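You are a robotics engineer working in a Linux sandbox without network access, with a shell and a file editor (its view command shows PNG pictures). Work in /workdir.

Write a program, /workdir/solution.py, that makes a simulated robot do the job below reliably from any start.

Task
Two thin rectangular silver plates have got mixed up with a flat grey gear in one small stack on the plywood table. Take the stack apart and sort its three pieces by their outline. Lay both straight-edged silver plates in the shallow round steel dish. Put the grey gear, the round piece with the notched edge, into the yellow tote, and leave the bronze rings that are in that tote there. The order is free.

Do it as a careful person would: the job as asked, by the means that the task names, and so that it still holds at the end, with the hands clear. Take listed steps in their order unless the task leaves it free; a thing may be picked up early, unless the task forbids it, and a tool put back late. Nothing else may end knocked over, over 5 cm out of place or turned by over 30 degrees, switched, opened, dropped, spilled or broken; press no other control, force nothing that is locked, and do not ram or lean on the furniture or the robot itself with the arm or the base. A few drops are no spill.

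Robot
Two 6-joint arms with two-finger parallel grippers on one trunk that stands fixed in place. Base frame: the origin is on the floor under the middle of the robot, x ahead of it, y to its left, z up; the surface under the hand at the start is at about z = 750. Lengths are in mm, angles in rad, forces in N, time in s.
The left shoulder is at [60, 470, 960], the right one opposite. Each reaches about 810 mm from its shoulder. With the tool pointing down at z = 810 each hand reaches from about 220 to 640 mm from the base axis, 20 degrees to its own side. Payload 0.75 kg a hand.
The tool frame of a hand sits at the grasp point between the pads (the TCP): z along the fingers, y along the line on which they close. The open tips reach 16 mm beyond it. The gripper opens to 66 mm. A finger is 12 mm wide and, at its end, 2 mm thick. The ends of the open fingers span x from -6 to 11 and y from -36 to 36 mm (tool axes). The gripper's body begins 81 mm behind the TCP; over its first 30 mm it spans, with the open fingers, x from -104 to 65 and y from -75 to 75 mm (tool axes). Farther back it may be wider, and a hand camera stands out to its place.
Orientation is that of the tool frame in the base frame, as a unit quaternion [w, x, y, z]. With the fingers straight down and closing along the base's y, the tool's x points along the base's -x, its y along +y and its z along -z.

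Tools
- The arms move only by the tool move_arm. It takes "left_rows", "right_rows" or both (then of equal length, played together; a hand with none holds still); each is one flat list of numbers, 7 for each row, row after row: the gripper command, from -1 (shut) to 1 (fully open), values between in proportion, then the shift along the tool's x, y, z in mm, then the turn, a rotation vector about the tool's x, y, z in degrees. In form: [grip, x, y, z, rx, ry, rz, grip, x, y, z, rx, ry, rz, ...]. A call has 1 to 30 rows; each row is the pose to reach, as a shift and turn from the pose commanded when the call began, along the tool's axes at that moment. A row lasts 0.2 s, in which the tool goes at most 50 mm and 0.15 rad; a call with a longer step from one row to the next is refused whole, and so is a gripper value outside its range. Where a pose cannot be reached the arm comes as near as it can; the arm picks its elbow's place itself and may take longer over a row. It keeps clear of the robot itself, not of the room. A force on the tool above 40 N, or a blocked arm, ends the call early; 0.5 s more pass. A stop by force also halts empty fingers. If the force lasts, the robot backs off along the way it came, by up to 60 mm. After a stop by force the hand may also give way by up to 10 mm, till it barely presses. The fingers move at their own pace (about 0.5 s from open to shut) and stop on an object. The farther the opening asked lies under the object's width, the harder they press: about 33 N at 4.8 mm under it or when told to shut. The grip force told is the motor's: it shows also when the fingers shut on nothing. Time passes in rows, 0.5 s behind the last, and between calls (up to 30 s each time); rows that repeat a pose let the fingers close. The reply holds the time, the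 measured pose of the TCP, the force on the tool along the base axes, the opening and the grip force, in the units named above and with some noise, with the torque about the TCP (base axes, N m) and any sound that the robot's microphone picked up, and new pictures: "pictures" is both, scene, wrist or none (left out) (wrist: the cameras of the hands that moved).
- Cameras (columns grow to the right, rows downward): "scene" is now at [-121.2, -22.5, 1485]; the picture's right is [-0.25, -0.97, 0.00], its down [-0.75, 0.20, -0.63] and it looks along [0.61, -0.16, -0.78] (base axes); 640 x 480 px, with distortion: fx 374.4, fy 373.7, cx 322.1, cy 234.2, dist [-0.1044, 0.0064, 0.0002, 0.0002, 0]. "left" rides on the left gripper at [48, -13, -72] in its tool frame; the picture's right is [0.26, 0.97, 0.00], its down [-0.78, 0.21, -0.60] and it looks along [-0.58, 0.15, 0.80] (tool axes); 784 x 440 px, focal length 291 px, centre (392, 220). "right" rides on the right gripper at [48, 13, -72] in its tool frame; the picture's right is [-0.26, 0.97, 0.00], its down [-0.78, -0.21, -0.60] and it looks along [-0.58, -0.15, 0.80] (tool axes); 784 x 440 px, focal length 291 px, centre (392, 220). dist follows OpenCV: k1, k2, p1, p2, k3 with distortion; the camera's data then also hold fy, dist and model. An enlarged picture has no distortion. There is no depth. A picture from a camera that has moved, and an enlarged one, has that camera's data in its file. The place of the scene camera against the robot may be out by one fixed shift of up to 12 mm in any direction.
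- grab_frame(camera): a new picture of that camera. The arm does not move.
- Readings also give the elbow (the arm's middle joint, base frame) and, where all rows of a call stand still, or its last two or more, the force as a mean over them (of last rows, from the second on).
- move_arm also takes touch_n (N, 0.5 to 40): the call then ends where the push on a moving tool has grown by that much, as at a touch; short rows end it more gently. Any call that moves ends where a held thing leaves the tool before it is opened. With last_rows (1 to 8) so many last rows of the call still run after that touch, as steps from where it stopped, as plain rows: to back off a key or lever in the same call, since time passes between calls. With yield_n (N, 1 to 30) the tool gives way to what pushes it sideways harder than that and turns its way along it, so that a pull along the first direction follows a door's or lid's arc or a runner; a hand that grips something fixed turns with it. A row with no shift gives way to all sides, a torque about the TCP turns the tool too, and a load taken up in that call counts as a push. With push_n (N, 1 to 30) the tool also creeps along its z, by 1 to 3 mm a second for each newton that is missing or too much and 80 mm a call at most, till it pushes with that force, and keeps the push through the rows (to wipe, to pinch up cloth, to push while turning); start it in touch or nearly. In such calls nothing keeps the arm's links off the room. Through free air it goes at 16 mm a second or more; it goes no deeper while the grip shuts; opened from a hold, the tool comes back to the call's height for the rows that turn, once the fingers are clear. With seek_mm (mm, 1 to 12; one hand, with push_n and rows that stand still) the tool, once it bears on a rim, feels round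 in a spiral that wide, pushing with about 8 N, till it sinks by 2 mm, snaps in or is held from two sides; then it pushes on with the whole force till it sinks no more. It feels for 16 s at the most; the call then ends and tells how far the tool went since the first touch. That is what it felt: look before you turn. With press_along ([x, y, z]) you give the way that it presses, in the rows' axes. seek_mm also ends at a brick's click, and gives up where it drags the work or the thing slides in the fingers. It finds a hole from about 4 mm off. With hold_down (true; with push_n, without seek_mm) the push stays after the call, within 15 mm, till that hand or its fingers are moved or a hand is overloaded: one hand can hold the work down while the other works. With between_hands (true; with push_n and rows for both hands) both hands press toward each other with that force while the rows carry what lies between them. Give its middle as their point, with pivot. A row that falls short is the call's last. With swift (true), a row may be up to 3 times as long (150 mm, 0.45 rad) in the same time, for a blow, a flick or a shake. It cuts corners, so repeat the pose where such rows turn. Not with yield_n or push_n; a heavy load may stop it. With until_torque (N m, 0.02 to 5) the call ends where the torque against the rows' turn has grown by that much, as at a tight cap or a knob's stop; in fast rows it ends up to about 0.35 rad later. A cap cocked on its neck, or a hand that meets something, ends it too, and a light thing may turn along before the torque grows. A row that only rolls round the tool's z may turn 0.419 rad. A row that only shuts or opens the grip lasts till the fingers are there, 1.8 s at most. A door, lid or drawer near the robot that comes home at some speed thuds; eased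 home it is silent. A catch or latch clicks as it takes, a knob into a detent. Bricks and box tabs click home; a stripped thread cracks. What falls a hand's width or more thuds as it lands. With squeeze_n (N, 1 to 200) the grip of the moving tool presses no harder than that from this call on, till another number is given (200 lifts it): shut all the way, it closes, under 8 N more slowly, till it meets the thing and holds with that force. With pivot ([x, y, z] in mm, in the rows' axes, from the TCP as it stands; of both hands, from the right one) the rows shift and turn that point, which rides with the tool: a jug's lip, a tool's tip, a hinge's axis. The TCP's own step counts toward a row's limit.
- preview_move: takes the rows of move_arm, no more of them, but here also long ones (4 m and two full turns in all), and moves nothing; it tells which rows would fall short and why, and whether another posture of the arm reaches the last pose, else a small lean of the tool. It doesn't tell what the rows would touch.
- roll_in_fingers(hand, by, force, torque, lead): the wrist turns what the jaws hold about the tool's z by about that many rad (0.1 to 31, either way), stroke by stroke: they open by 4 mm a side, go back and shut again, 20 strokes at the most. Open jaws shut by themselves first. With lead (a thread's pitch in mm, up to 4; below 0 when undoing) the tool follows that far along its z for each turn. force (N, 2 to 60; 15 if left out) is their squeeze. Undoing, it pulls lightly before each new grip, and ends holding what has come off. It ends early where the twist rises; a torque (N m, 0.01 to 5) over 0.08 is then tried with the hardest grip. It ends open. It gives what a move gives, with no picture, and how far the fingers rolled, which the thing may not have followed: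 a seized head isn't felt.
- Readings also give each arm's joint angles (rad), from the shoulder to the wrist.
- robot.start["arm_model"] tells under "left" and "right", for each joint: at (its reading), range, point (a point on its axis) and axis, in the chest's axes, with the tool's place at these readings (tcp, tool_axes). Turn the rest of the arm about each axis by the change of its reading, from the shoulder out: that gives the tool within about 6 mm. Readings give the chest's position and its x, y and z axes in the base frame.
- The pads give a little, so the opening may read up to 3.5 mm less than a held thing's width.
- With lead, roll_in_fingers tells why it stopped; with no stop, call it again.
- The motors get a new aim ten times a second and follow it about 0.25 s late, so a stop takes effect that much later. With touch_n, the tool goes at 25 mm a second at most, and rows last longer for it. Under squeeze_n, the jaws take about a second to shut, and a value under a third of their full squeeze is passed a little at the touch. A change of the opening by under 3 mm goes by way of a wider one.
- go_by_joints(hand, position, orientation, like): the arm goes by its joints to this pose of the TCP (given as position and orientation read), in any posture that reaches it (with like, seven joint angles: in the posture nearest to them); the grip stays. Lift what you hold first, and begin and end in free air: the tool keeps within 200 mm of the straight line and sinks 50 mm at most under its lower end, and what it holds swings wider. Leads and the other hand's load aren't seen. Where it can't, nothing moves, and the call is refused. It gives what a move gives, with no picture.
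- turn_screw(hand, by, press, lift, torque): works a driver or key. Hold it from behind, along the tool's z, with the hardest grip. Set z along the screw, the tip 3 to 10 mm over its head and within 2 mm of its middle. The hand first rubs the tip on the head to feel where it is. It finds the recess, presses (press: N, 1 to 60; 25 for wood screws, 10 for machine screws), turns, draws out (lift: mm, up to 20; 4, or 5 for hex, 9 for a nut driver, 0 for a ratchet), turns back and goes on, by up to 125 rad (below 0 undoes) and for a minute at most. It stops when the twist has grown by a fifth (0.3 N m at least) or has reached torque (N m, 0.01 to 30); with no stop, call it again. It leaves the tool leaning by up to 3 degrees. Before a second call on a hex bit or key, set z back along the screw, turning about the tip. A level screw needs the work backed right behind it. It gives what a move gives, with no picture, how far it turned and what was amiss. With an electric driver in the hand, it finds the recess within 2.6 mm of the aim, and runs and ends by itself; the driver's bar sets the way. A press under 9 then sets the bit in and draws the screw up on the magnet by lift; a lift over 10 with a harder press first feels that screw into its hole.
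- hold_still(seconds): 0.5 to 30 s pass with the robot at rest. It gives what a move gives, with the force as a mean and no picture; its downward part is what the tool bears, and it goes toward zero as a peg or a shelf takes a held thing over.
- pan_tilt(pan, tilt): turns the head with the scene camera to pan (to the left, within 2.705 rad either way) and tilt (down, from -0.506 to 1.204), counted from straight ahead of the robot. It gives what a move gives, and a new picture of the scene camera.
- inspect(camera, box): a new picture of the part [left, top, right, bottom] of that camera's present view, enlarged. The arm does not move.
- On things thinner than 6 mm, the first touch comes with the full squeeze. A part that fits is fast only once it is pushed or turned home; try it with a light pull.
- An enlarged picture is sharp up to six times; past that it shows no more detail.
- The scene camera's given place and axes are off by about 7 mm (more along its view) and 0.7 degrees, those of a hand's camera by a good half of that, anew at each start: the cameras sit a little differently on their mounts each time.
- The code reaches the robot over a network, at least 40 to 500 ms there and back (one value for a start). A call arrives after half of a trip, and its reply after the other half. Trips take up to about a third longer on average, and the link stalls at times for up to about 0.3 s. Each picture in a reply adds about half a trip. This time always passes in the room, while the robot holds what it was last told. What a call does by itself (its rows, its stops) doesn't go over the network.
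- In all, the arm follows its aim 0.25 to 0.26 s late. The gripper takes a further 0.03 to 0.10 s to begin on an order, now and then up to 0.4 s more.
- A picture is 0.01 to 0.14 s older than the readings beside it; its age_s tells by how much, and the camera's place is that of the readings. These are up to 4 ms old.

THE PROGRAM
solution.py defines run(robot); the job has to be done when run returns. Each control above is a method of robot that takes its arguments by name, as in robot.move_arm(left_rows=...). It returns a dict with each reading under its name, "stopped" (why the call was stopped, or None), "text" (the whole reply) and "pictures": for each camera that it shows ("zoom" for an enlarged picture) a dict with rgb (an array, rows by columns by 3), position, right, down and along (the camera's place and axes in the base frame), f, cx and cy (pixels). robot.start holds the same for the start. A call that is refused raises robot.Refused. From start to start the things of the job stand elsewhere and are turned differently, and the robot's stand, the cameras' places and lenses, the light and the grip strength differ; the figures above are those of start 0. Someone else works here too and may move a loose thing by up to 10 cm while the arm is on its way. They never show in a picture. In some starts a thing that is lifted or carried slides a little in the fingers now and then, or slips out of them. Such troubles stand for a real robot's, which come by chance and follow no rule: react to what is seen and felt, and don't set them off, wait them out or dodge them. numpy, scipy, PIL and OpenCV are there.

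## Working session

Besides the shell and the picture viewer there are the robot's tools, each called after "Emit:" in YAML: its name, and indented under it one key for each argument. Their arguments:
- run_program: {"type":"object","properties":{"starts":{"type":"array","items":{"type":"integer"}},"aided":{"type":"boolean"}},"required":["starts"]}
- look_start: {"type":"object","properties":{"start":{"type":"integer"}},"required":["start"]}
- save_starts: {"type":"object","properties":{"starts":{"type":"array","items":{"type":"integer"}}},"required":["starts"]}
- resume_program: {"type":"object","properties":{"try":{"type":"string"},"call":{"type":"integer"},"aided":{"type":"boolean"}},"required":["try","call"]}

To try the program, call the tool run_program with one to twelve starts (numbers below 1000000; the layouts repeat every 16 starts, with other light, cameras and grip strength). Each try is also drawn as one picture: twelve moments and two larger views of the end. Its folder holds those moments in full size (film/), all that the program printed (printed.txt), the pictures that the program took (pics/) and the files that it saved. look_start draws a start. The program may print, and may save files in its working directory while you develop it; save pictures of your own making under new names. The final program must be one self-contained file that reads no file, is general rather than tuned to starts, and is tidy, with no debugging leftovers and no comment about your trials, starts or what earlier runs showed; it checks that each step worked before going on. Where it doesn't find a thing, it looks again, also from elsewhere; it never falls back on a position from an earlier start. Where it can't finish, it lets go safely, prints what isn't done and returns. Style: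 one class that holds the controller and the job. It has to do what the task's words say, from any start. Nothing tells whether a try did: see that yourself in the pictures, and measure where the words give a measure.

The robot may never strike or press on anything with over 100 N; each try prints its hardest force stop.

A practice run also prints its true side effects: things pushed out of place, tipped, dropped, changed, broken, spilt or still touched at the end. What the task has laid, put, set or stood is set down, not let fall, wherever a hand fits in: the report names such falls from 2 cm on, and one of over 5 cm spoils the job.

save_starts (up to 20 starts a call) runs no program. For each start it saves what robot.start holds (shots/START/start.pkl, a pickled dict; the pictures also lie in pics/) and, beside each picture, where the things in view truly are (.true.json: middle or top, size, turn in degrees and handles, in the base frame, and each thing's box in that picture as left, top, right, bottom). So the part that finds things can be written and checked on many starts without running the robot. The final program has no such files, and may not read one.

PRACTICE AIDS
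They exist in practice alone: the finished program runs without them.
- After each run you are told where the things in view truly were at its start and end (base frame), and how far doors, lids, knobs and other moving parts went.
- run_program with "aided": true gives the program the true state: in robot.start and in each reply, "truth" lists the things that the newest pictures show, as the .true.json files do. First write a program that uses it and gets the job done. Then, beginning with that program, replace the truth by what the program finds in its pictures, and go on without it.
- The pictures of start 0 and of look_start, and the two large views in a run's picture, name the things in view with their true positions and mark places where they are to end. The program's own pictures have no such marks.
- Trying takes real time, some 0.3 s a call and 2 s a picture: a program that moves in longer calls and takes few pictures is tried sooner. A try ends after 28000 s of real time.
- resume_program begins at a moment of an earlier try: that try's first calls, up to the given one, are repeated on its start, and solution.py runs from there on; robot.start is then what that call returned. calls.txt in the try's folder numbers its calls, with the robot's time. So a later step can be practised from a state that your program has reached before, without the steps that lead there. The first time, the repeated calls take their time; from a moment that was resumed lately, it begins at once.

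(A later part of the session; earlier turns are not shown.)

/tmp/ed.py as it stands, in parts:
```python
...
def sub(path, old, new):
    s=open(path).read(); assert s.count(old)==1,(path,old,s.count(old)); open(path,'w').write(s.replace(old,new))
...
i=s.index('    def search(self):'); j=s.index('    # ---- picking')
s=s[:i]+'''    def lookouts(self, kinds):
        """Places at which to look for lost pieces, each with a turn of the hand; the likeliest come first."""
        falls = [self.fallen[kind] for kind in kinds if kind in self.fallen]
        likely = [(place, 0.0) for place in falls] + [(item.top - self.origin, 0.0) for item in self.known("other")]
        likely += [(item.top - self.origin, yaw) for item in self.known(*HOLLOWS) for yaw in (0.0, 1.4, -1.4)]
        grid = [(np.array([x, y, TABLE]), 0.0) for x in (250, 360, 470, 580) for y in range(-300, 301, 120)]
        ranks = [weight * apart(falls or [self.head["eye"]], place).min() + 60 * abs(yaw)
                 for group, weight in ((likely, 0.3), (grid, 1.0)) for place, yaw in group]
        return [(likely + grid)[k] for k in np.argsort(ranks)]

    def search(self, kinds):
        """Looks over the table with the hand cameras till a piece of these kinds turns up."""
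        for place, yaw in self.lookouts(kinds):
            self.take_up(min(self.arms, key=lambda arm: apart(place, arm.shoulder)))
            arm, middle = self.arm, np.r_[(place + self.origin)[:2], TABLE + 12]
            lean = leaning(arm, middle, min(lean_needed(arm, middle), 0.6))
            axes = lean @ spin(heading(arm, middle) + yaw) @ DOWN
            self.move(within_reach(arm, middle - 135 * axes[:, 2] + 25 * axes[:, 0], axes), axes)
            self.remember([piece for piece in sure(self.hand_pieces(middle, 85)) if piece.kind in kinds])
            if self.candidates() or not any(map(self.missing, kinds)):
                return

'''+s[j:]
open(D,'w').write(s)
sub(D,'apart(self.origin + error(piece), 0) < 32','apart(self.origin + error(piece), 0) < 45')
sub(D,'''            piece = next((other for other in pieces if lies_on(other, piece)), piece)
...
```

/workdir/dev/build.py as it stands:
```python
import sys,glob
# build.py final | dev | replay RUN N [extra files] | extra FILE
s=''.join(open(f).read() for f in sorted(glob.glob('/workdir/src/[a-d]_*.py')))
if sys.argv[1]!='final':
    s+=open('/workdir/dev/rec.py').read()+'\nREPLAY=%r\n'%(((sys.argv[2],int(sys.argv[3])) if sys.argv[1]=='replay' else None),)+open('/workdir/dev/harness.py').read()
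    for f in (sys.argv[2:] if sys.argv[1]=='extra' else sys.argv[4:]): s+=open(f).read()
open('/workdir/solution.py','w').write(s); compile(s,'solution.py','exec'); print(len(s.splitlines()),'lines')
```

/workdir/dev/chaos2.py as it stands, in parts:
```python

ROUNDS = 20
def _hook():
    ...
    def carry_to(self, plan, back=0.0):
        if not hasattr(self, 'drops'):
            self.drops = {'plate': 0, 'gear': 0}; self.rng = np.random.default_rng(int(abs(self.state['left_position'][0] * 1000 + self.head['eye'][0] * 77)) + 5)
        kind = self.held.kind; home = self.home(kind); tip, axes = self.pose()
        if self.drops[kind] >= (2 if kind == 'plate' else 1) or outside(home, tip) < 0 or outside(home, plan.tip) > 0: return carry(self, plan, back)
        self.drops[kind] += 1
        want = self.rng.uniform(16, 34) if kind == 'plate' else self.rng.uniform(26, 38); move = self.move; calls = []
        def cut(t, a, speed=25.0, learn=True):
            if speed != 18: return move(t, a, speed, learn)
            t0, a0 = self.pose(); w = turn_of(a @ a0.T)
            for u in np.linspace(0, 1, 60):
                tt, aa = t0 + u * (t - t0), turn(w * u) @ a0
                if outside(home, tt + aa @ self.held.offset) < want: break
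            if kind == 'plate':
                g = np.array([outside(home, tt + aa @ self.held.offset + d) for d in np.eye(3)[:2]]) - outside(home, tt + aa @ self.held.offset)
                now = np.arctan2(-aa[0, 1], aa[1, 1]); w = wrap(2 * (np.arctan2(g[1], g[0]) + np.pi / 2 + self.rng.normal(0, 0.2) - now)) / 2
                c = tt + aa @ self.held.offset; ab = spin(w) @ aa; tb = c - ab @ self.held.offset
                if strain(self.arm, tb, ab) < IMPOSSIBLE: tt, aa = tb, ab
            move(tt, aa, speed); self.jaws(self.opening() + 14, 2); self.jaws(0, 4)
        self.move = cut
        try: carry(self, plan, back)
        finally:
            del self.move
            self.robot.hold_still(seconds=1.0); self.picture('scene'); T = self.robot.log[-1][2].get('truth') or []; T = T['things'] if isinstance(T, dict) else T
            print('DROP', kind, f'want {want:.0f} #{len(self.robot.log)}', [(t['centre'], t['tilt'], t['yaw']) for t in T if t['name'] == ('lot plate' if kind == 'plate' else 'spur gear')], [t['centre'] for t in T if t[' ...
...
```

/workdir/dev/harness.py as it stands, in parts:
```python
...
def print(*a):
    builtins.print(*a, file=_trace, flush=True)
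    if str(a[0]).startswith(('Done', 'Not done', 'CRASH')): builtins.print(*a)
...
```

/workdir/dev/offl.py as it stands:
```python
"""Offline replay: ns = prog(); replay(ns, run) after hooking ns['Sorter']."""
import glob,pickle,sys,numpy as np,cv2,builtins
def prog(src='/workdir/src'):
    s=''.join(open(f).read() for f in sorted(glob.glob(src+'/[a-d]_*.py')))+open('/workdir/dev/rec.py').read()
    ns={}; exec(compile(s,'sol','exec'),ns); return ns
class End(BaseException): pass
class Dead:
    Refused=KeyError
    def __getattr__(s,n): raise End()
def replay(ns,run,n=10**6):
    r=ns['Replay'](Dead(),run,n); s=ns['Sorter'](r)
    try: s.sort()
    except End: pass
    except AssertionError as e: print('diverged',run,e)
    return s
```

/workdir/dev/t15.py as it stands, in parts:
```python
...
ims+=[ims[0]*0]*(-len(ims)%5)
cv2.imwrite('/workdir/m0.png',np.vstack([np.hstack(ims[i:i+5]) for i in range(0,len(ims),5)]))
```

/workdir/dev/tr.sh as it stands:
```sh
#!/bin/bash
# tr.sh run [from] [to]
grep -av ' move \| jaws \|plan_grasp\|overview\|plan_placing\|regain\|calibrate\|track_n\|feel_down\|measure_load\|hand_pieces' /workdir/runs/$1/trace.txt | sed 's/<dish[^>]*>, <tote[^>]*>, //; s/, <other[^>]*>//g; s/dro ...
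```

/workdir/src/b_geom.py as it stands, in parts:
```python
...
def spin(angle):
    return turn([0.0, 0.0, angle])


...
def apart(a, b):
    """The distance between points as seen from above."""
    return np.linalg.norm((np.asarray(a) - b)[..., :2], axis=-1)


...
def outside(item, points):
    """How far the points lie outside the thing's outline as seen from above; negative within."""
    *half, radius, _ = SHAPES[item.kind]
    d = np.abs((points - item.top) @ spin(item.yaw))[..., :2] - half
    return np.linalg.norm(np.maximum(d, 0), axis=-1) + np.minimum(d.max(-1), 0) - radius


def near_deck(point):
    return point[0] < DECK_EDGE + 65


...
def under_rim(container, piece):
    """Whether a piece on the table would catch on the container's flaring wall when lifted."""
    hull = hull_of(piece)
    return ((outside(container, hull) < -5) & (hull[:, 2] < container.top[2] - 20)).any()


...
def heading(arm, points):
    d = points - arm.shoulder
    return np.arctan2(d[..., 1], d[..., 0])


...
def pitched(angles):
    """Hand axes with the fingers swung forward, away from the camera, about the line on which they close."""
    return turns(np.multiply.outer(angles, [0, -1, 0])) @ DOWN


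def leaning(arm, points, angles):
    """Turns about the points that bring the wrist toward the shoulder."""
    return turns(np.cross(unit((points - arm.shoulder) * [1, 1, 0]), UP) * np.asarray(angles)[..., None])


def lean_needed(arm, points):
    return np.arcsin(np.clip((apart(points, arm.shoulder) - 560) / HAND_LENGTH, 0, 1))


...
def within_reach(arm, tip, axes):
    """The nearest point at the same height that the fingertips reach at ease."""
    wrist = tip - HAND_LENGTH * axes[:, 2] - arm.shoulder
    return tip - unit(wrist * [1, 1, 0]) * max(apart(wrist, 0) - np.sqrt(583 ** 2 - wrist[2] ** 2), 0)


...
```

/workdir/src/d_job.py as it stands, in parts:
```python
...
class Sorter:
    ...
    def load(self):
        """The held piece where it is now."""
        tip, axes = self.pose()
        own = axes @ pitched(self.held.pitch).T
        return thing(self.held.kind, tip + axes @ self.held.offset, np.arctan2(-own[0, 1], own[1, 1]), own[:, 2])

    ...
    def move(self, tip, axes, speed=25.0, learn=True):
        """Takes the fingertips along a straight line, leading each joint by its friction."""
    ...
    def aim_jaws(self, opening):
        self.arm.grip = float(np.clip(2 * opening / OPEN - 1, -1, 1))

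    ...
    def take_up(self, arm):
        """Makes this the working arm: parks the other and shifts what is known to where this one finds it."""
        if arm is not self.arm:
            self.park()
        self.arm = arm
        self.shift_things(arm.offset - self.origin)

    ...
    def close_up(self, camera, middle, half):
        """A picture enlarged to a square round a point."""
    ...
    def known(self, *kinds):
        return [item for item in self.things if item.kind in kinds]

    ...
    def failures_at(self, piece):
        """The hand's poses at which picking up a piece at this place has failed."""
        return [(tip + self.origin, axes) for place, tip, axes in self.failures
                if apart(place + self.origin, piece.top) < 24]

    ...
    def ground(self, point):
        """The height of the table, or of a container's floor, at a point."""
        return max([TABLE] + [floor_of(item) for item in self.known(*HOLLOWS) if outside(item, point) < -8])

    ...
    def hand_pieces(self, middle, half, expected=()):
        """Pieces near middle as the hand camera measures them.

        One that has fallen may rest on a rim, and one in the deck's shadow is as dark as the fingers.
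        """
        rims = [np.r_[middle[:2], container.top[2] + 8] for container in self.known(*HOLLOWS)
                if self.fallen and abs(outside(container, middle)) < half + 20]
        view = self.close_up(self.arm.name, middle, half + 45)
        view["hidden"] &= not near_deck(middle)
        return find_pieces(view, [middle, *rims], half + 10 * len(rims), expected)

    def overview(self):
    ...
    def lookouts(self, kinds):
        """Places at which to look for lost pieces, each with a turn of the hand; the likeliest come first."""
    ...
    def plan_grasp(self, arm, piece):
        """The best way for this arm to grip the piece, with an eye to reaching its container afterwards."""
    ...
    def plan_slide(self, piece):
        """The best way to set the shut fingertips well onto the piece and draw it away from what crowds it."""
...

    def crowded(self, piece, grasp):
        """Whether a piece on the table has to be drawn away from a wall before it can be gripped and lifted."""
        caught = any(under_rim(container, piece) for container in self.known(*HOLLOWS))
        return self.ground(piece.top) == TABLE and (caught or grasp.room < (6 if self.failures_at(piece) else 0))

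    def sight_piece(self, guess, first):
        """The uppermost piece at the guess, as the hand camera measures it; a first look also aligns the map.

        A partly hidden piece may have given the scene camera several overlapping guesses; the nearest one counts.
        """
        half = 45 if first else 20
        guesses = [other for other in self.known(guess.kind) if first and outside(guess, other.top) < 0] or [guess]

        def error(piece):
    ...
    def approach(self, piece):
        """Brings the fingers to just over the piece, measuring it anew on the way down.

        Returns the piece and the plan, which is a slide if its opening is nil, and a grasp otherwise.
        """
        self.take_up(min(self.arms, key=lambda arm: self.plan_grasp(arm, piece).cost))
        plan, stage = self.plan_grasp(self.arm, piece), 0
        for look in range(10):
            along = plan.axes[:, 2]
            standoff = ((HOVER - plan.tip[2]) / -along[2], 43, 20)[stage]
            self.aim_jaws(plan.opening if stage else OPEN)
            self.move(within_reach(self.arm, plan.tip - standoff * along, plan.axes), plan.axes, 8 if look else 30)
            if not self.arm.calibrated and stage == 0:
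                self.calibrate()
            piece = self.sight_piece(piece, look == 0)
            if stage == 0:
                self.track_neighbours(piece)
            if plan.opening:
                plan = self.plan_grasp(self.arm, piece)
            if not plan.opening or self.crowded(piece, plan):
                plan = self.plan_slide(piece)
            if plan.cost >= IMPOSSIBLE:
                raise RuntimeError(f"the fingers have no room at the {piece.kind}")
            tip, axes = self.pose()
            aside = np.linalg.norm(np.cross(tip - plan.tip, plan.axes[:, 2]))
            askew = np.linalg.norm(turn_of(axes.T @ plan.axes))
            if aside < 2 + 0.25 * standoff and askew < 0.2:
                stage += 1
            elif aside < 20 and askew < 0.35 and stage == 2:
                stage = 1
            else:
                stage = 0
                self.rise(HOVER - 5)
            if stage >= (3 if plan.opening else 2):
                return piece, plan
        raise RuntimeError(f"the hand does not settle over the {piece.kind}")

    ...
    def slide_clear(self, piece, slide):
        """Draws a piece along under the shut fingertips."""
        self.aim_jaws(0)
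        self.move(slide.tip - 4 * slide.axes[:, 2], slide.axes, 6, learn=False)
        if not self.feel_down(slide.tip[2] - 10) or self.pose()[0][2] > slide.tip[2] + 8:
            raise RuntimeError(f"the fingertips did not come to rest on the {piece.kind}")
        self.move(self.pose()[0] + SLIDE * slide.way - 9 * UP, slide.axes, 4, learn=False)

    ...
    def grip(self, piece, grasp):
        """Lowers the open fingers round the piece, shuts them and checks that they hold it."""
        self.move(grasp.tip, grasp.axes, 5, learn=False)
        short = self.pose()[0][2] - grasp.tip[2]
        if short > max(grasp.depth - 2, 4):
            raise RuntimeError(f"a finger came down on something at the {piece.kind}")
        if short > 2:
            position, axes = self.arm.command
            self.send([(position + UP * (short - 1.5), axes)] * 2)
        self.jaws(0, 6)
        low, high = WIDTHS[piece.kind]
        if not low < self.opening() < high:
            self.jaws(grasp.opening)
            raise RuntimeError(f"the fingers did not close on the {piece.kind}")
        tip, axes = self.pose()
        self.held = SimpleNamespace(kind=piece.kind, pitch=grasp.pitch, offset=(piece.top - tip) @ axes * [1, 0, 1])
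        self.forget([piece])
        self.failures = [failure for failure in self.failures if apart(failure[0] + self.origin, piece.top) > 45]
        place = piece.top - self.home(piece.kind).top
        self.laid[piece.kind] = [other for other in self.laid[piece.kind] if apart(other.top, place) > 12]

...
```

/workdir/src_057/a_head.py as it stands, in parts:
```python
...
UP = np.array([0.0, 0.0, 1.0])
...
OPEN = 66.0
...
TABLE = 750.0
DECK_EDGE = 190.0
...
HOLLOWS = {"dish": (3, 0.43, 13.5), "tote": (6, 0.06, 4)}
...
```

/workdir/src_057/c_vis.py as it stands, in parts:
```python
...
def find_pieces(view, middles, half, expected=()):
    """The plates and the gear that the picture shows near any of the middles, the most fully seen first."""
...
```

```bash
cd /workdir; cat > /tmp/t221.py <<'E'
import sys,time; sys.path.insert(0,'/workdir/dev')
from offl import *
ns=prog(); np.set_printoptions(precision=1,suppress=True)
def show(ps): return [(p.kind,p.top.round(0).tolist(),round(np.degrees(np.arccos(min(p.up[2],1)))),round(float(p.score),2)) for p in ps]
for run,n,mid,half in (('065_start221',14,[351.1,32,764],45),('064_start221',14,[347.2,21.3,764],45),('065_start221',38,[363,16.5,762],85)):
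    s,log,views=pickle.load(open(f'/workdir/runs/{run}/log.pkl','rb'))
    v=[v for t,v,k in views if k==n and t=='hand_pieces'][0]; v={**v,'rgb':ns['_unpack'](v['rgb'])}; ns['add_colours'](v,None)
    for dz in (0,-8,-14,-22):
        t=time.time(); ps=ns['find_pieces'](v,[np.array(mid,float)+[0,0,dz]],half); print(run,n,dz,show(ps),'%.2fs'%(time.time()-t))
E
python3 /tmp/t221.py
```

```text
065_start221 14 0 [('plate', [357.0, 83.0, 757.0], 3, 0.58)] 0.53s
065_start221 14 -8 [('plate', [350.0, 32.0, 744.0], 3, 0.79)] 0.43s
065_start221 14 -14 [('plate', [350.0, 32.0, 744.0], 3, 0.79)] 0.44s
065_start221 14 -22 [('plate', [350.0, 32.0, 744.0], 3, 0.79)] 0.41s
064_start221 14 0 [] 0.57s
064_start221 14 -8 [('plate', [345.0, 20.0, 745.0], 3, 0.91)] 0.49s
064_start221 14 -14 [('plate', [345.0, 20.0, 745.0], 3, 0.91)] 0.57s
064_start221 14 -22 [('plate', [345.0, 20.0, 745.0], 3, 0.91)] 0.44s
065_start221 38 0 [('plate', [353.0, 77.0, 767.0], 5, 0.81), ('plate', [331.0, 26.0, 764.0], 42, 0.58)] 0.64s
065_start221 38 -8 [('plate', [356.0, 77.0, 765.0], 11, 0.65)] 0.58s
065_start221 38 -14 [('plate', [332.0, 26.0, 764.0], 42, 0.57)] 0.66s
065_start221 38 -22 [('plate', [356.0, 77.0, 765.0], 11, 0.65)] 0.63s
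```

```bash
cd /workdir; python3 - <<'E'
exec(open('/tmp/ed.py').read().split("sub(A,")[0])
sub(D, '''        One that has fallen may rest on a rim, and one in the deck's shadow is as dark as the fingers.
        """
        rims = [np.r_[middle[:2], container.top[2] + 8] for container in self.known(*HOLLOWS)
                if self.fallen and abs(outside(container, middle)) < half + 20]
        view = self.close_up(self.arm.name, middle, half + 45)
        view["hidden"] &= not near_deck(middle)
        return find_pieces(view, [middle, *rims], half + 10 * len(rims), expected)
''', '''        Beside a wall the view is aslant, so that more than one height is searched. A piece that has fallen
        may rest on a rim, and one in the deck's shadow is as dark as the fingers.
        """
        near = [container for container in self.known(*HOLLOWS) if abs(outside(container, middle)) < half + 20]
        middles = [middle, middle - 12 * UP] if near else [middle]
        rims = [np.r_[middle[:2], container.top[2] + 8] for container in near if self.fallen]
        view = self.close_up(self.arm.name, middle, half + 45)
        view["hidden"] &= not near_deck(middle)
        return find_pieces(view, middles + rims, half + 10 * len(rims), expected)
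''')
s=open(D).read()
a=s.index("    def lookouts("); b=s.index("            self.move(within_reach(arm, middle - 135")
s=s[:a]+'''    def lookouts(self, kinds):
        """Places at which to look for lost pieces, each with a turn and a pitch of the hand; the likeliest come first.

        Pitched looks show what lies under a rim.
        """
        falls, yaws = [self.fallen[kind] for kind in kinds if kind in self.fallen], (0.0, 1.4, -1.4)
        spots = falls + [item.top - self.origin for item in self.known("other")]
        likely = [(place, 0.0, 0.0) for place in spots]
        likely += [(place, yaw, -0.3) for place in spots for yaw in yaws
                   if any(-25 < outside(item, place + self.origin) < 40 for item in self.known(*HOLLOWS))]
        likely += [(item.top - self.origin, yaw, 0.0) for item in self.known(*HOLLOWS) for yaw in yaws]
        likely += [(np.array([DECK_EDGE + 25, y, TABLE]), 0.0, 0.0) for y in range(-160, 161, 80)]
        grid = [(np.array([x, y, TABLE]), 0.0, 0.0) for x in (250, 360, 470, 580) for y in range(-300, 301, 120)]
        ranks = [weight * apart(falls or [self.head["eye"]], place).min() + 60 * (abs(yaw) + abs(pitch))
                 for group, weight in ((likely, 0.3), (grid, 1.0)) for place, yaw, pitch in group]
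        return [(likely + grid)[k] for k in np.argsort(ranks)]

    def search(self, kinds):
        """Looks over the table with the hand cameras till a piece of these kinds turns up."""
        for place, yaw, pitch in self.lookouts(kinds):
            self.take_up(min(self.arms, key=lambda arm: apart(place, arm.shoulder)))
            arm, middle = self.arm, np.r_[(place + self.origin)[:2], TABLE + 12]
            lean = leaning(arm, middle, min(lean_needed(arm, middle), 0.6))
            axes = lean @ spin(heading(arm, middle) + yaw) @ pitched(pitch)
'''+s[b:]
a=s.index("    def crowded("); b=s.index("    def sight_piece(")
s=s[:a]+'''    def plan_pick(self, piece):
        """A grasp, or a slide for a piece on the table that lies too near a wall to be gripped and lifted."""
        grasp = self.plan_grasp(self.arm, piece)
        caught = any(under_rim(container, piece) for container in self.known(*HOLLOWS))
        if self.ground(piece.top) == TABLE and (caught or grasp.room < (6 if self.failures_at(piece) else 0)):
            return self.plan_slide(piece)
        return grasp

'''+s[b:]
open(D,'w').write(s)
sub(D, "plan, stage = self.plan_grasp(self.arm, piece), 0", "plan, stage = self.plan_pick(piece), 0")
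sub(D, '''            if plan.opening:
                plan = self.plan_grasp(self.arm, piece)
            if not plan.opening or self.crowded(piece, plan):
                plan = self.plan_slide(piece)
''', '''            plan = self.plan_pick(piece) if plan.opening or look == 0 else self.plan_slide(piece)
''')
E
python3 dev/build.py replay /workdir/dev/pseudo/221.pkl 0
```

```text
1517 lines
```

Emit:
resume_program:
  try: "057_start221"
  call: 169

```text
start 221: the program ran to its end; ended at 585 s after 138 calls; force stops 0; side effects: none; picture: runs/066_start221/film.png
truly, at the start (base frame, mm): lot plate middle [290.0, -50.0, 769.0], turned 0.0 degrees; steel parts dish middle [371.0, 108.0, 771.0], turned 90.0 degrees; spur gear middle [290.0, -50.0, 761.0], turned 0.0 degrees; odd parts tote middle [519.0, -139.0, 775.0], turned 110.0 degrees; lot plate middle [290.0, -50.0, 752.0], turned 0.0 degrees; bronze bush middle [457.0, -129.0, 760.0], turned 95.0 degrees; bronze bush middle [476.0, -187.0, 760.0], turned 134.0 degrees; bronze bush middle [507.0, -106.0, 760.0], turned 104.0 degrees; bronze bush middle [531.0, -172.0, 760.0], turned 87.0 degrees; bronze bush middle [559.0, -87.0, 760.0], turned 97.0 degrees; bronze bush middle [584.0, -147.0, 760.0], turned 130.0 degrees; coil bobbin middle [550.0, 180.0, 768.0], turned 0.0 degrees
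truly, at the end (base frame, mm): lot plate middle [363.0, 78.0, 766.0], turned -11.0 degrees; steel parts dish middle [371.0, 108.0, 771.0], turned 90.0 degrees; spur gear middle [499.0, -146.0, 760.0], turned 30.0 degrees; odd parts tote middle [519.0, -138.0, 775.0], turned 110.0 degrees; lot plate middle [376.0, 125.0, 766.0], turned -19.0 degrees; bronze bush middle [476.0, -186.0, 760.0], turned 134.0 degrees
Done: all three pieces are sorted.
```

```bash
cd /workdir; cp solution_final_v4.py solution.py; r=$(ls runs | tail -1); W=150 bash dev/tr.sh $r | grep -av 'look_into' | head -24
```

```text
 354.7 #10 survey [] -> None [<plate [369.6 84.4 771.5] y163 t0 s1.00>, <gear [ 516.7 -151.4 762. ] y0 t0 s1.00>, <plate [351.1 31.9 764. ] y141 t0 s0
 354.7 #10 plan_slide [<plate [351.1 31.9 764. ] y141 t0 s0.58>] -> <plan c1.7 [351.1 31.9 766.5] y60 t30 opening=0.00> 
 363.5 #13 sight_piece [<plate [351.1 31.9 764. ] y141 t0 s0.58>, True] -> <plate [342. 41.1 754.2] y147 t0 s0.81> all [<plate [354.1 93.2 771.5] y163
 363.5 #14 plan_slide [<plate [342. 41.1 754.2] y147 t0 s0.81>] -> <plan c15.2 [341. 37.3 756.8] y61 t30 opening=0.00> 
 367.6 #16 sight_piece [<plate [342. 41.1 754.2] y147 t0 s0.81>, False] -> <plate [342.8 41.5 754. ] y147 t0 s0.82> all [<plate [344.8 90.3 771.5] y16
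 367.6 #16 plan_slide [<plate [342.8 41.5 754. ] y147 t0 s0.82>] -> <plan c14.8 [341.7 37.6 756.6] y61 t30 opening=0.00> 
 377.7 #21 slide_clear [<plate [342.8 41.5 754. ] y147 t0 s0.82>, <plan c14.8 [341.7 37.6 756.6] y61 t30 opening=0.00>] -> None 
 388.0 #29 survey [] -> None [<plate [369.6 84.4 771.5] y163 t0 s1.00>, <gear [ 516.7 -151.4 762. ] y0 t0 s1.00>, <plate [344.4 0.8 764. ] y141 t0 s1.
 401.2 #32 sight_piece [<plate [329. 9.6 764. ] y141 t0 s1.00>, True] -> <plate [339.5 2.7 748.8] y146 t0 s1.00> all [<plate [355.2 86. 771.5] y163 t0
 404.5 #35 sight_piece [<plate [339.5 2.7 748.8] y146 t0 s1.00>, False] -> <plate [338.3 -0.1 746.9] y146 t0 s0.98> all [<plate [346.6 83.5 771.5] y16
 407.9 #38 sight_piece [<plate [338.3 -0.1 746.9] y146 t0 s0.98>, False] -> <plate [337.6 1.4 747.5] y146 t0 s0.97> all [<plate [347.8 84.3 771.5] y16
 410.4 #40 sight_piece [<plate [337.6 1.4 747.5] y146 t0 s0.97>, False] -> <plate [337.6 2.1 748. ] y147 t0 s0.93> all [<plate [347.8 85. 771.5] y166 
Trying again: a finger came down on something at the plate
 427.2 #50 survey [] -> None [<plate [369.6 84.4 771.5] y163 t0 s1.00>, <gear [ 516.7 -151.4 762. ] y0 t0 s1.00>, <plate [344.4 0.8 764. ] y141 t0 s1.
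 439.5 #53 sight_piece [<plate [330.1 2.5 764. ] y141 t0 s1.00>, True] -> <plate [340. 3. 749.5] y146 t0 s0.99> all [<plate [356.1 86.5 771.5] y163 t0
 442.9 #56 sight_piece [<plate [340. 3. 749.5] y146 t0 s0.99>, False] -> <plate [337.3 -1.1 745.8] y146 t0 s0.97> all [<plate [346.8 81.7 771.5] y167 
 446.9 #59 sight_piece [<plate [337.3 -1.1 745.8] y146 t0 s0.97>, False] -> <plate [336.6 0.6 746.9] y146 t0 s0.95> all [<plate [348.8 82.8 771.5] y16
 449.2 #61 sight_piece [<plate [336.6 0.6 746.9] y146 t0 s0.95>, False] -> <plate [336.1 2.7 747.7] y146 t0 s0.95> all [<plate [348.2 84.9 771.5] y169
Trying again: a finger came down on something at the plate
 466.3 #71 survey [] -> None [<plate [369.6 84.4 771.5] y163 t0 s1.00>, <gear [ 516.7 -151.4 762. ] y0 t0 s1.00>, <plate [344.4 0.8 764. ] y141 t0 s0.
 466.3 #71 plan_slide [<plate [344.4 0.8 764. ] y141 t0 s0.99>] -> <plan c0.6 [344.4 0.8 764.9] y-60 t10 opening=0.00> 
 475.1 #74 sight_piece [<plate [344.4 0.8 764. ] y141 t0 s0.99>, True] -> <plate [338.3 3.2 755.4] y141 t0 s1.00> all [<plate [358. 86.8 771.5] y163 t
 475.1 #75 plan_slide [<plate [338.3 3.2 755.4] y141 t0 s1.00>] -> <plan c2.2 [338.3 3.2 756.3] y-60 t10 opening=0.00> 
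Trying again: the plate is not where it was
```

```bash
cd /workdir; grep -a 'plan_grasp\|move\|calibrate\|hand_pieces\|Trying\|jaws\|feel' runs/066_start221/trace.txt | sed 's/  */ /g; s/\[[a-z]*, <plate[^>]*>\]//' | awk '($1>395 && $1<420) || ($1>474 && $1<545) || /Trying/' | cut -c1-190; grep -a calibrate runs/066_start221/trace.txt runs/064_start221/trace.txt| cut -c1-120; cat > /tmp/sheet.py <<'E'
import pickle,cv2,numpy as np,sys
run=sys.argv[1]; calls=[int(a) for a in sys.argv[2:]]
s,log,views=pickle.load(open(f'/workdir/runs/{run}/log.pkl','rb'))
ims=[]
for t,v,n in views:
    if n in calls:
        i=cv2.imdecode(np.frombuffer(v['rgb'],np.uint8),1); i=cv2.resize(i,(int(i.shape[1]*260/i.shape[0]),260)); cv2.putText(i,f'{n} {t}',(4,14),0,0.5,(0,255,0)); ims.append(i)
rows=[np.hstack(ims[k:k+4]) for k in range(0,len(ims),4)]; w=max(r.shape[1] for r in rows)
cv2.imwrite('/workdir/m0.png',np.vstack([np.pad(r,((0,0),(0,w-r.shape[1]),(0,0))) for r in rows]))
E
python3 /tmp/sheet.py 066_start221 12 13 16 40 61 74 77
```

```text
 401.2 #31 move [[365.8 -20.5 840. ], A, 30] -> None err [-1.8 -0.8 -3.8] F [-11.6, -15.9, 0.4] o 65.7
 401.2 #32 hand_pieces [[329. 9.6 764. ], 45, [<plate [329. 9.6 764. ] y141 t0 s1.00>]] -> [<plate [336.8 4. 750. ] y146 t2 s1.00>] 
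 401.2 #33 plan_grasp  -> <plan c7.2 [360.3 -11.2 744. ] y146 t20 opening=52.00 pitch=0.35 room=3.29> 
 404.5 #34 move [[389.4 -30.6 840. ], A, 8] -> None err [-0.2 0.7 -0.8] F [-19.0, -18.9, -0.1] o 65.7
 404.5 #35 hand_pieces [[339.5 2.7 748.8], 20, [<plate [339.5 2.7 748.8] y146 t0 s1.00>]] -> [<plate [338.4 0.4 747. ] y146 t0 s0.98>] 
 404.5 #36 plan_grasp  -> <plan c5.2 [359. -14.1 742.1] y146 t20 opening=52.00 pitch=0.35 room=3.96> 
 407.9 #37 move [[371.2 -22.3 782.6], A, 8] -> None err [ 2.1 -0.3 0.6] F [2.9, 2.4, 5.4] o 51.8
 407.9 #38 hand_pieces [[338.3 -0.1 746.9], 20, [<plate [338.3 -0.1 746.9] y146 t0 s0.98>]] -> [<plate [337.6 1.4 747.4] y146 t0 s0.97>] 
 407.9 #38 plan_grasp  -> <plan c5.5 [358.5 -12.4 742.7] y146 t20 opening=52.00 pitch=0.35 room=3.11> 
 410.4 #39 move [[364.2 -16.2 761.5], A, 8] -> None err [ 0.1 -0.6 -1. ] F [0.0, -2.2, 4.2] o 51.8
 410.4 #40 hand_pieces [[337.6 1.4 747.5], 20, [<plate [337.6 1.4 747.5] y146 t0 s0.97>]] -> [<plate [337.6 2.1 748.1] y147 t0 s0.93>] 
 410.4 #40 plan_grasp  -> <plan c5.7 [358.5 -11.7 743.3] y147 t20 opening=52.00 pitch=0.35 room=2.65> 
 412.9 #41 move [[358.5 -11.7 743.3], A, 5] -> None err [ 2.8 -0.4 4.2] F [-9.2, -14.7, 9.1] o 52.2
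Trying again: a finger came down on something at the plate
 416.6 #42 move [[361.2 -12.1 850. ], A, 10.0] -> None err [-5.8 1.5 -6.6] F [4.9, 7.3, -6.9] o 51.5
Trying again: a finger came down on something at the plate
 475.1 #72 move [[337.6 12.1 840. ], A, 30] -> None err [-0.3 -0.2 -1.3] F [-8.4, 15.6, 1.1] o 65.7
 475.1 #73 calibrate [] -> None [-1.3 3.3 1.3] True
 475.1 #74 hand_pieces [[344.4 0.8 764. ], 45, [<plate [344.4 0.8 764. ] y141 t0 s0.99>]] -> [<plate [337. -0.8 755.9] y141 t3 s1.00>] 
 475.1 #75 plan_grasp  -> <plan c17.0 [338.3 3.2 749.4] y-39 t5 opening=45.00 pitch=-0.09 room=-2.62> 
 479.2 #76 move [[334.5 9.6 798.6], A, 8] -> None err [-0.4 -0.3 -1.3] F [0.7, -3.6, 5.7] o 0.1
 479.2 #77 hand_pieces [[338.3 3.2 755.4], 20, [<plate [338.3 3.2 755.4] y141 t0 s1.00>]] -> [] 
Trying again: the plate is not where it was
 482.5 #78 move [[334.1 9.3 850. ], A, 10.0] -> None err [ 0.2 2. -1.6] F [-0.8, 0.8, -9.4] o 0.1
 487.3 #79 move [[ 249.9 423.1 1034.8], A, 35] -> None err [-2.7 1. 9. ] F [2.8, -2.7, -7.7] o 66.2
 488.4 #85 plan_grasp  -> <plan c8.5 [335.1 8.4 754.9] y-39 t5 opening=52.00 pitch=-0.09 room=-1.25> 
 488.4 #85 plan_grasp  -> <plan c7.5 [363.8 -15. 755.4] y141 t10 opening=52.00 pitch=0.17 room=7.68> 
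 488.4 #85 plan_grasp  -> <plan c7.1 [350.3 -12.8 755.4] y141 t10 opening=52.00 pitch=0.17 room=7.68> 
 500.5 #87 move [[361.9 -22.3 840. ], A, 30] -> None err [-0.9 0.9 0.3] F [-13.6, -18.8, 0.2] o 65.8
 500.5 #88 hand_pieces [[330.9 3. 764. ], 45, [<plate [330.9 3. 764. ] y141 t0 s0.99>]] -> [<plate [338.3 2.8 749.7] y146 t1 s1.00>] 
 500.5 #89 plan_grasp  -> <plan c17.4 [350. -3.3 744.3] y146 t15 opening=52.00 pitch=0.26 room=-0.77> 
 507.2 #90 move [[340. 3.3 840. ], A, 8] -> None err [-0.8 0.4 -0.5] F [-9.5, -19.1, 0.3] o 65.8
 507.2 #91 hand_pieces [[340. 3.3 749.5], 20, [<plate [340. 3.3 749.5] y146 t0 s1.00>]] -> [<plate [343.7 6.9 752.8] y146 t2 s0.99>] 
 510.5 #93 move [[343.6 9.2 795.9], A, 8] -> None err [ 0.8 1.1 -0.3] F [-12.4, -23.9, 1.2] o 0.2
 510.5 #94 hand_pieces [[343.6 9.2 752.9], 20, [<plate [343.6 9.2 752.9] y146 t0 s0.99>]] -> [<plate [343.7 7.8 752.4] y146 t0 s0.90>] 
 513.7 #95 move [[343.7 7.5 756.4], A, 6] -> None err [ 2.1 -2. 1.6] F [2.0, 4.5, 6.0] o 0.2
 515.7 #97 feel_down [742.4] -> True tip [345.7 4.9 752.9] F [-0.8, 1.2, 6.4]
 519.5 #98 move [[334.8 -35.7 743.9], A, 4] -> None err [2.6 3.3 9.2] F [8.7, 16.7, 2.4] o 0.2
 523.1 #99 move [[337.5 -32.5 850. ], A, 10.0] -> None err [-1.3 -5.3 -9. ] F [-1.1, -1.5, -8.6] o 0.2
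 527.5 #100 move [[ 249.9 -422.9 1034.8], A, 35] -> None err [-3.1 -0.7 4.1] F [1.4, 2.5, -9.2] o 65.8
 528.5 #106 plan_grasp  -> <plan c0.7 [317. -22.5 754.5] y-40 t0 opening=52.00 pitch=0.00 room=7.50> 
 528.5 #106 plan_grasp  -> <plan c2.4 [355.6 -54.4 755.8] y140 t15 opening=52.00 pitch=0.26 room=30.00> 
 528.5 #106 plan_grasp  -> <plan c0.5 [305.5 -20.1 754.5] y-40 t0 opening=52.00 pitch=0.00 room=7.50> 
 537.4 #107 move [[305.5 -20.1 840. ], A, 30] -> None err [-0.9 -0.4 0.4] F [-10.3, 22.0, -0.7] o 66.2
 537.4 #108 hand_pieces [[324.7 -36.1 764. ], 45, [<plate [324.7 -36.1 764. ] y140 t0 s1.00>]] -> [<plate [328.9 -36.7 755.5] y140 t1 s1.00>] 
 537.4 #108 plan_grasp  -> <plan c3.5 [310.9 -19.9 749.2] y-40 t0 opening=52.00 pitch=0.00 room=2.24> 
 541.0 #109 move [[310.9 -19.9 792.2], A, 8] -> None err [-0.8 1. -5.1] F [-4.1, 5.6, 4.8] o 52.1
 541.0 #110 hand_pieces [[330. -36. 755.7], 20, [<plate [330. -36. 755.7] y140 t0 s1.00>]] -> [<plate [331.1 -36.6 755. ] y140 t0 s1.00>] 
 541.0 #110 plan_grasp  -> <plan c3.7 [311.7 -20.8 748.5] y-40 t0 opening=52.00 pitch=0.00 room=1.54> 
 543.2 #111 move [[311.7 -20.8 768.5], A, 8] -> None err [ 2.8 -3.8 3. ] F [-8.9, 14.7, 4.0] o 52.1
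 543.2 #112 hand_pieces [[330.9 -36.8 755. ], 20, [<plate [330.9 -36.8 755. ] y140 t0 s1.00>]] -> [<plate [331.5 -36.9 755.4] y140 t0 s1.00>] 
 543.2 #112 plan_grasp  -> <plan c3.6 [312.3 -20.9 748.9] y-40 t0 opening=52.00 pitch=0.00 room=1.87> 
runs/066_start221/trace.txt: 363.5 #12 calibrate [] -> None [-1.4 -3.1  1.6] True
runs/066_start221/trace.txt: 475.1 #73 calibrate [] -> None [-1.3  3.3  1.3] True
runs/064_start221/trace.txt: 174.3 #13 calibrate [] -> None [-1.1 -3.   0.8] True
```

View /workdir/m0.png

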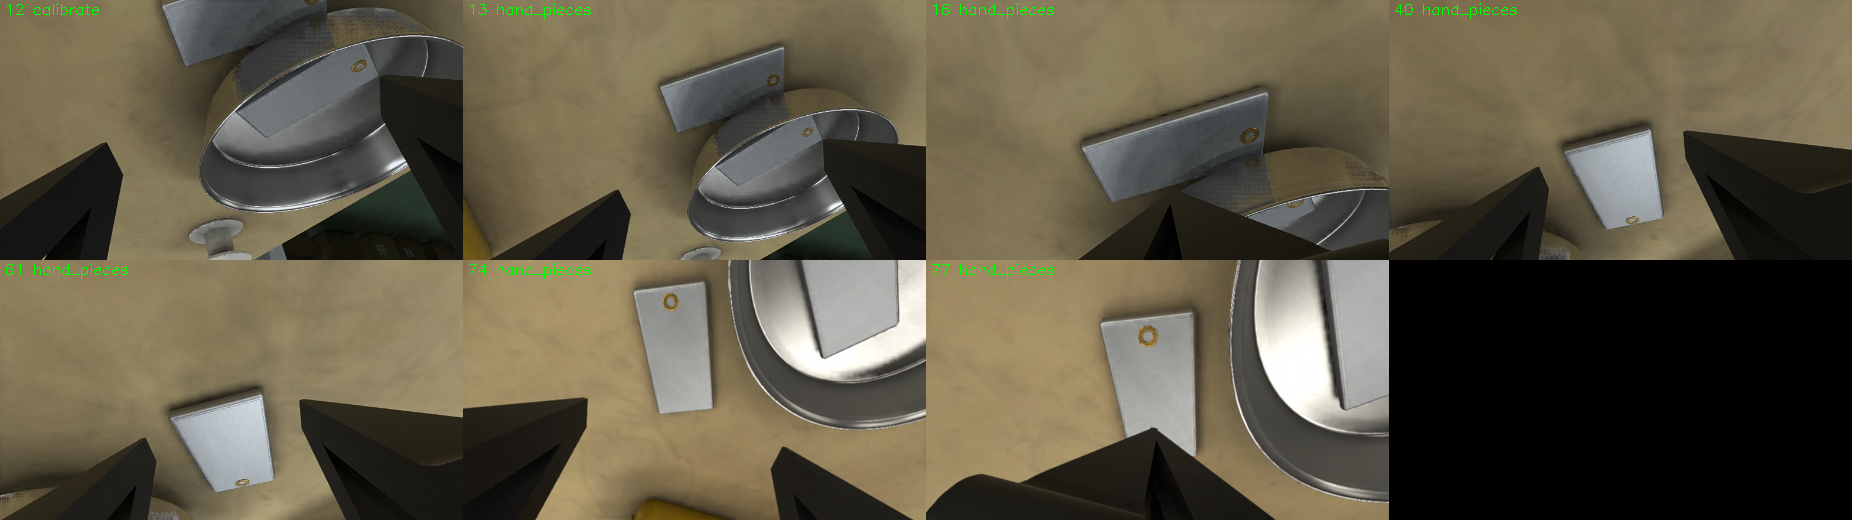

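```bash
cd /workdir; python3 - <<'E'
import glob,re,numpy as np
rows=[]
for f in sorted(glob.glob('runs/0[2-6]*/trace.txt')):
    if int(f[5:8])<26: continue
    L=open(f,errors='ignore').read().splitlines()
    for i,l in enumerate(L[:-3]):
        if 'plan_grasp' in l and ' move ' in L[i+1] and ', 5] ->' in L[i+1]:
            m=re.search(r'<(plate|gear) \[([^\]]*)\] y\S+ t(\d+).*-> <plan c\S+ \[([^\]]*)\].*pitch=(\S+)',l)
            if not m: continue
            top=float(m[2].split()[2]); tip=float(m[4].split()[2]); pitch=float(m[5])
            e=float(re.search(r'err \[([^\]]*)\]',L[i+1])[1].split()[2])
            nxt=' '.join(L[i+2:i+6]); res='down' if 'came down' in L[i+2] else 'noclose' if 'did not close' in nxt else 'ok'
            rows.append((m[1],top-tip+5*abs(np.sin(pitch)),pitch,e,res,f[5:17],int(m[3])))
sel=[r for r in rows if r[0]=='plate' and r[1]<7.2 and r[6]<5]
print(len(rows),len(sel),np.percentile([r[3] for r in sel],[5,25,50,75,95,99]).round(1))
for r in rows:
    if r[4]!='ok' or r[3]>3.4: print(r[0],'depth %.1f pitch %.2f short %.1f'%r[1:4],r[4:])
E
```

```text
335 124 [ 2.2  2.6  2.9  3.3  4.2 11.3]
plate depth 6.4 pitch -0.09 short 6.5 ('down', '026_start0/t', 0)
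plate depth 6.5 pitch 0.00 short 3.7 ('ok', '026_start11/', 0)
plate depth 11.2 pitch -0.09 short 4.7 ('ok', '026_start13/', 8)
plate depth 11.6 pitch -0.17 short 5.8 ('down', '026_start13/', 8)
plate depth 6.5 pitch 0.17 short 3.6 ('ok', '026_start3/t', 0)
plate depth 6.5 pitch 0.00 short 3.6 ('ok', '026_start4/t', 0)
plate depth 6.5 pitch 0.35 short 3.5 ('ok', '026_start5/t', 0)
plate depth 6.4 pitch 0.17 short 3.8 ('ok', '027_start138', 0)
plate depth 6.5 pitch 0.00 short 3.6 ('ok', '027_start142', 0)
plate depth 6.5 pitch 0.00 short 3.7 ('ok', '027_start142', 0)
plate depth 6.5 pitch 0.00 short 3.5 ('ok', '027_start142', 0)
plate depth 6.4 pitch 0.09 short 4.0 ('ok', '031_start165', 0)
plate depth 6.4 pitch 0.09 short 4.0 ('ok', '031_start165', 0)
gear depth 11.0 pitch 0.09 short 4.5 ('ok', '032_start152', 0)
plate depth 6.4 pitch 0.09 short 25.3 ('down', '032_start169', 0)
plate depth 6.4 pitch 0.09 short 11.3 ('down', '032_start169', 0)
gear depth 10.7 pitch 0.26 short 4.4 ('ok', '033_start152', 15)
plate depth 6.5 pitch -0.09 short 4.8 ('down', '034_start11/', 0)
plate depth 7.4 pitch 0.09 short 6.7 ('down', '034_start11/', 2)
plate depth 6.5 pitch -0.26 short 4.4 ('down', '034_start11/', 0)
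plate depth 6.5 pitch -0.09 short 3.5 ('ok', '034_start3/t', 0)
plate depth 4.9 pitch 0.52 short 3.6 ('ok', '034_start5/t', 11)
plate depth 6.4 pitch 0.09 short 11.1 ('down', '034_start9/t', 0)
gear depth 11.0 pitch 0.00 short 3.5 ('ok', '037_start186', 0)
plate depth 9.4 pitch 0.09 short 4.0 ('ok', '037_start189', 0)
plate depth 6.4 pitch 0.17 short 3.7 ('ok', '037_start192', 0)
plate depth 9.4 pitch 0.17 short 4.8 ('ok', '038_start6/t', 0)
plate depth 6.5 pitch 0.26 short 3.9 ('ok', '064_start221', 0)
plate depth 6.4 pitch 0.35 short 4.2 ('down', '066_start221', 0)
plate depth 6.5 pitch 0.44 short 4.1 ('down', '066_start221', 0)
```

```bash
cd /workdir; python3 - <<'E'
exec(open('/tmp/ed.py').read().split("sub(A,")[0])
sub(D, "if short > max(grasp.depth - 2, 4):", "if short > max(grasp.depth - 2, 5.2):")
sub(D, "if stage >= (3 if plan.opening else 2):", "if stage >= (3 if plan.opening else 1):")
sub(D, "            self.aim_jaws(plan.opening if stage else OPEN)\n", "            self.aim_jaws(plan.opening if stage else OPEN)\n")
sub(D, '''        self.aim_jaws(0)
        self.move(slide.tip - 4 * slide.axes[:, 2], slide.axes, 6, learn=False)
''', '''        self.aim_jaws(0)
        for standoff in (60, 4):
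            self.move(slide.tip - standoff * slide.axes[:, 2], slide.axes, 6, learn=False)
''')
E
sed -i 's/if speed != 18:/if speed != 10 or abs(t[2] - self.pose()[0][2]) > 15:/; s/self.rng.uniform(16, 34) if kind/self.rng.uniform(8, 26) if kind/; s/else self.rng.uniform(26, 38)/else self.rng.uniform(20, 34)/' dev/chaos2.py; sed -i 's/^ROUNDS = 20/ROUNDS = 28/' dev/chaos2.py; python3 dev/build.py extra dev/chaos2.py
```

```text
1550 lines
```

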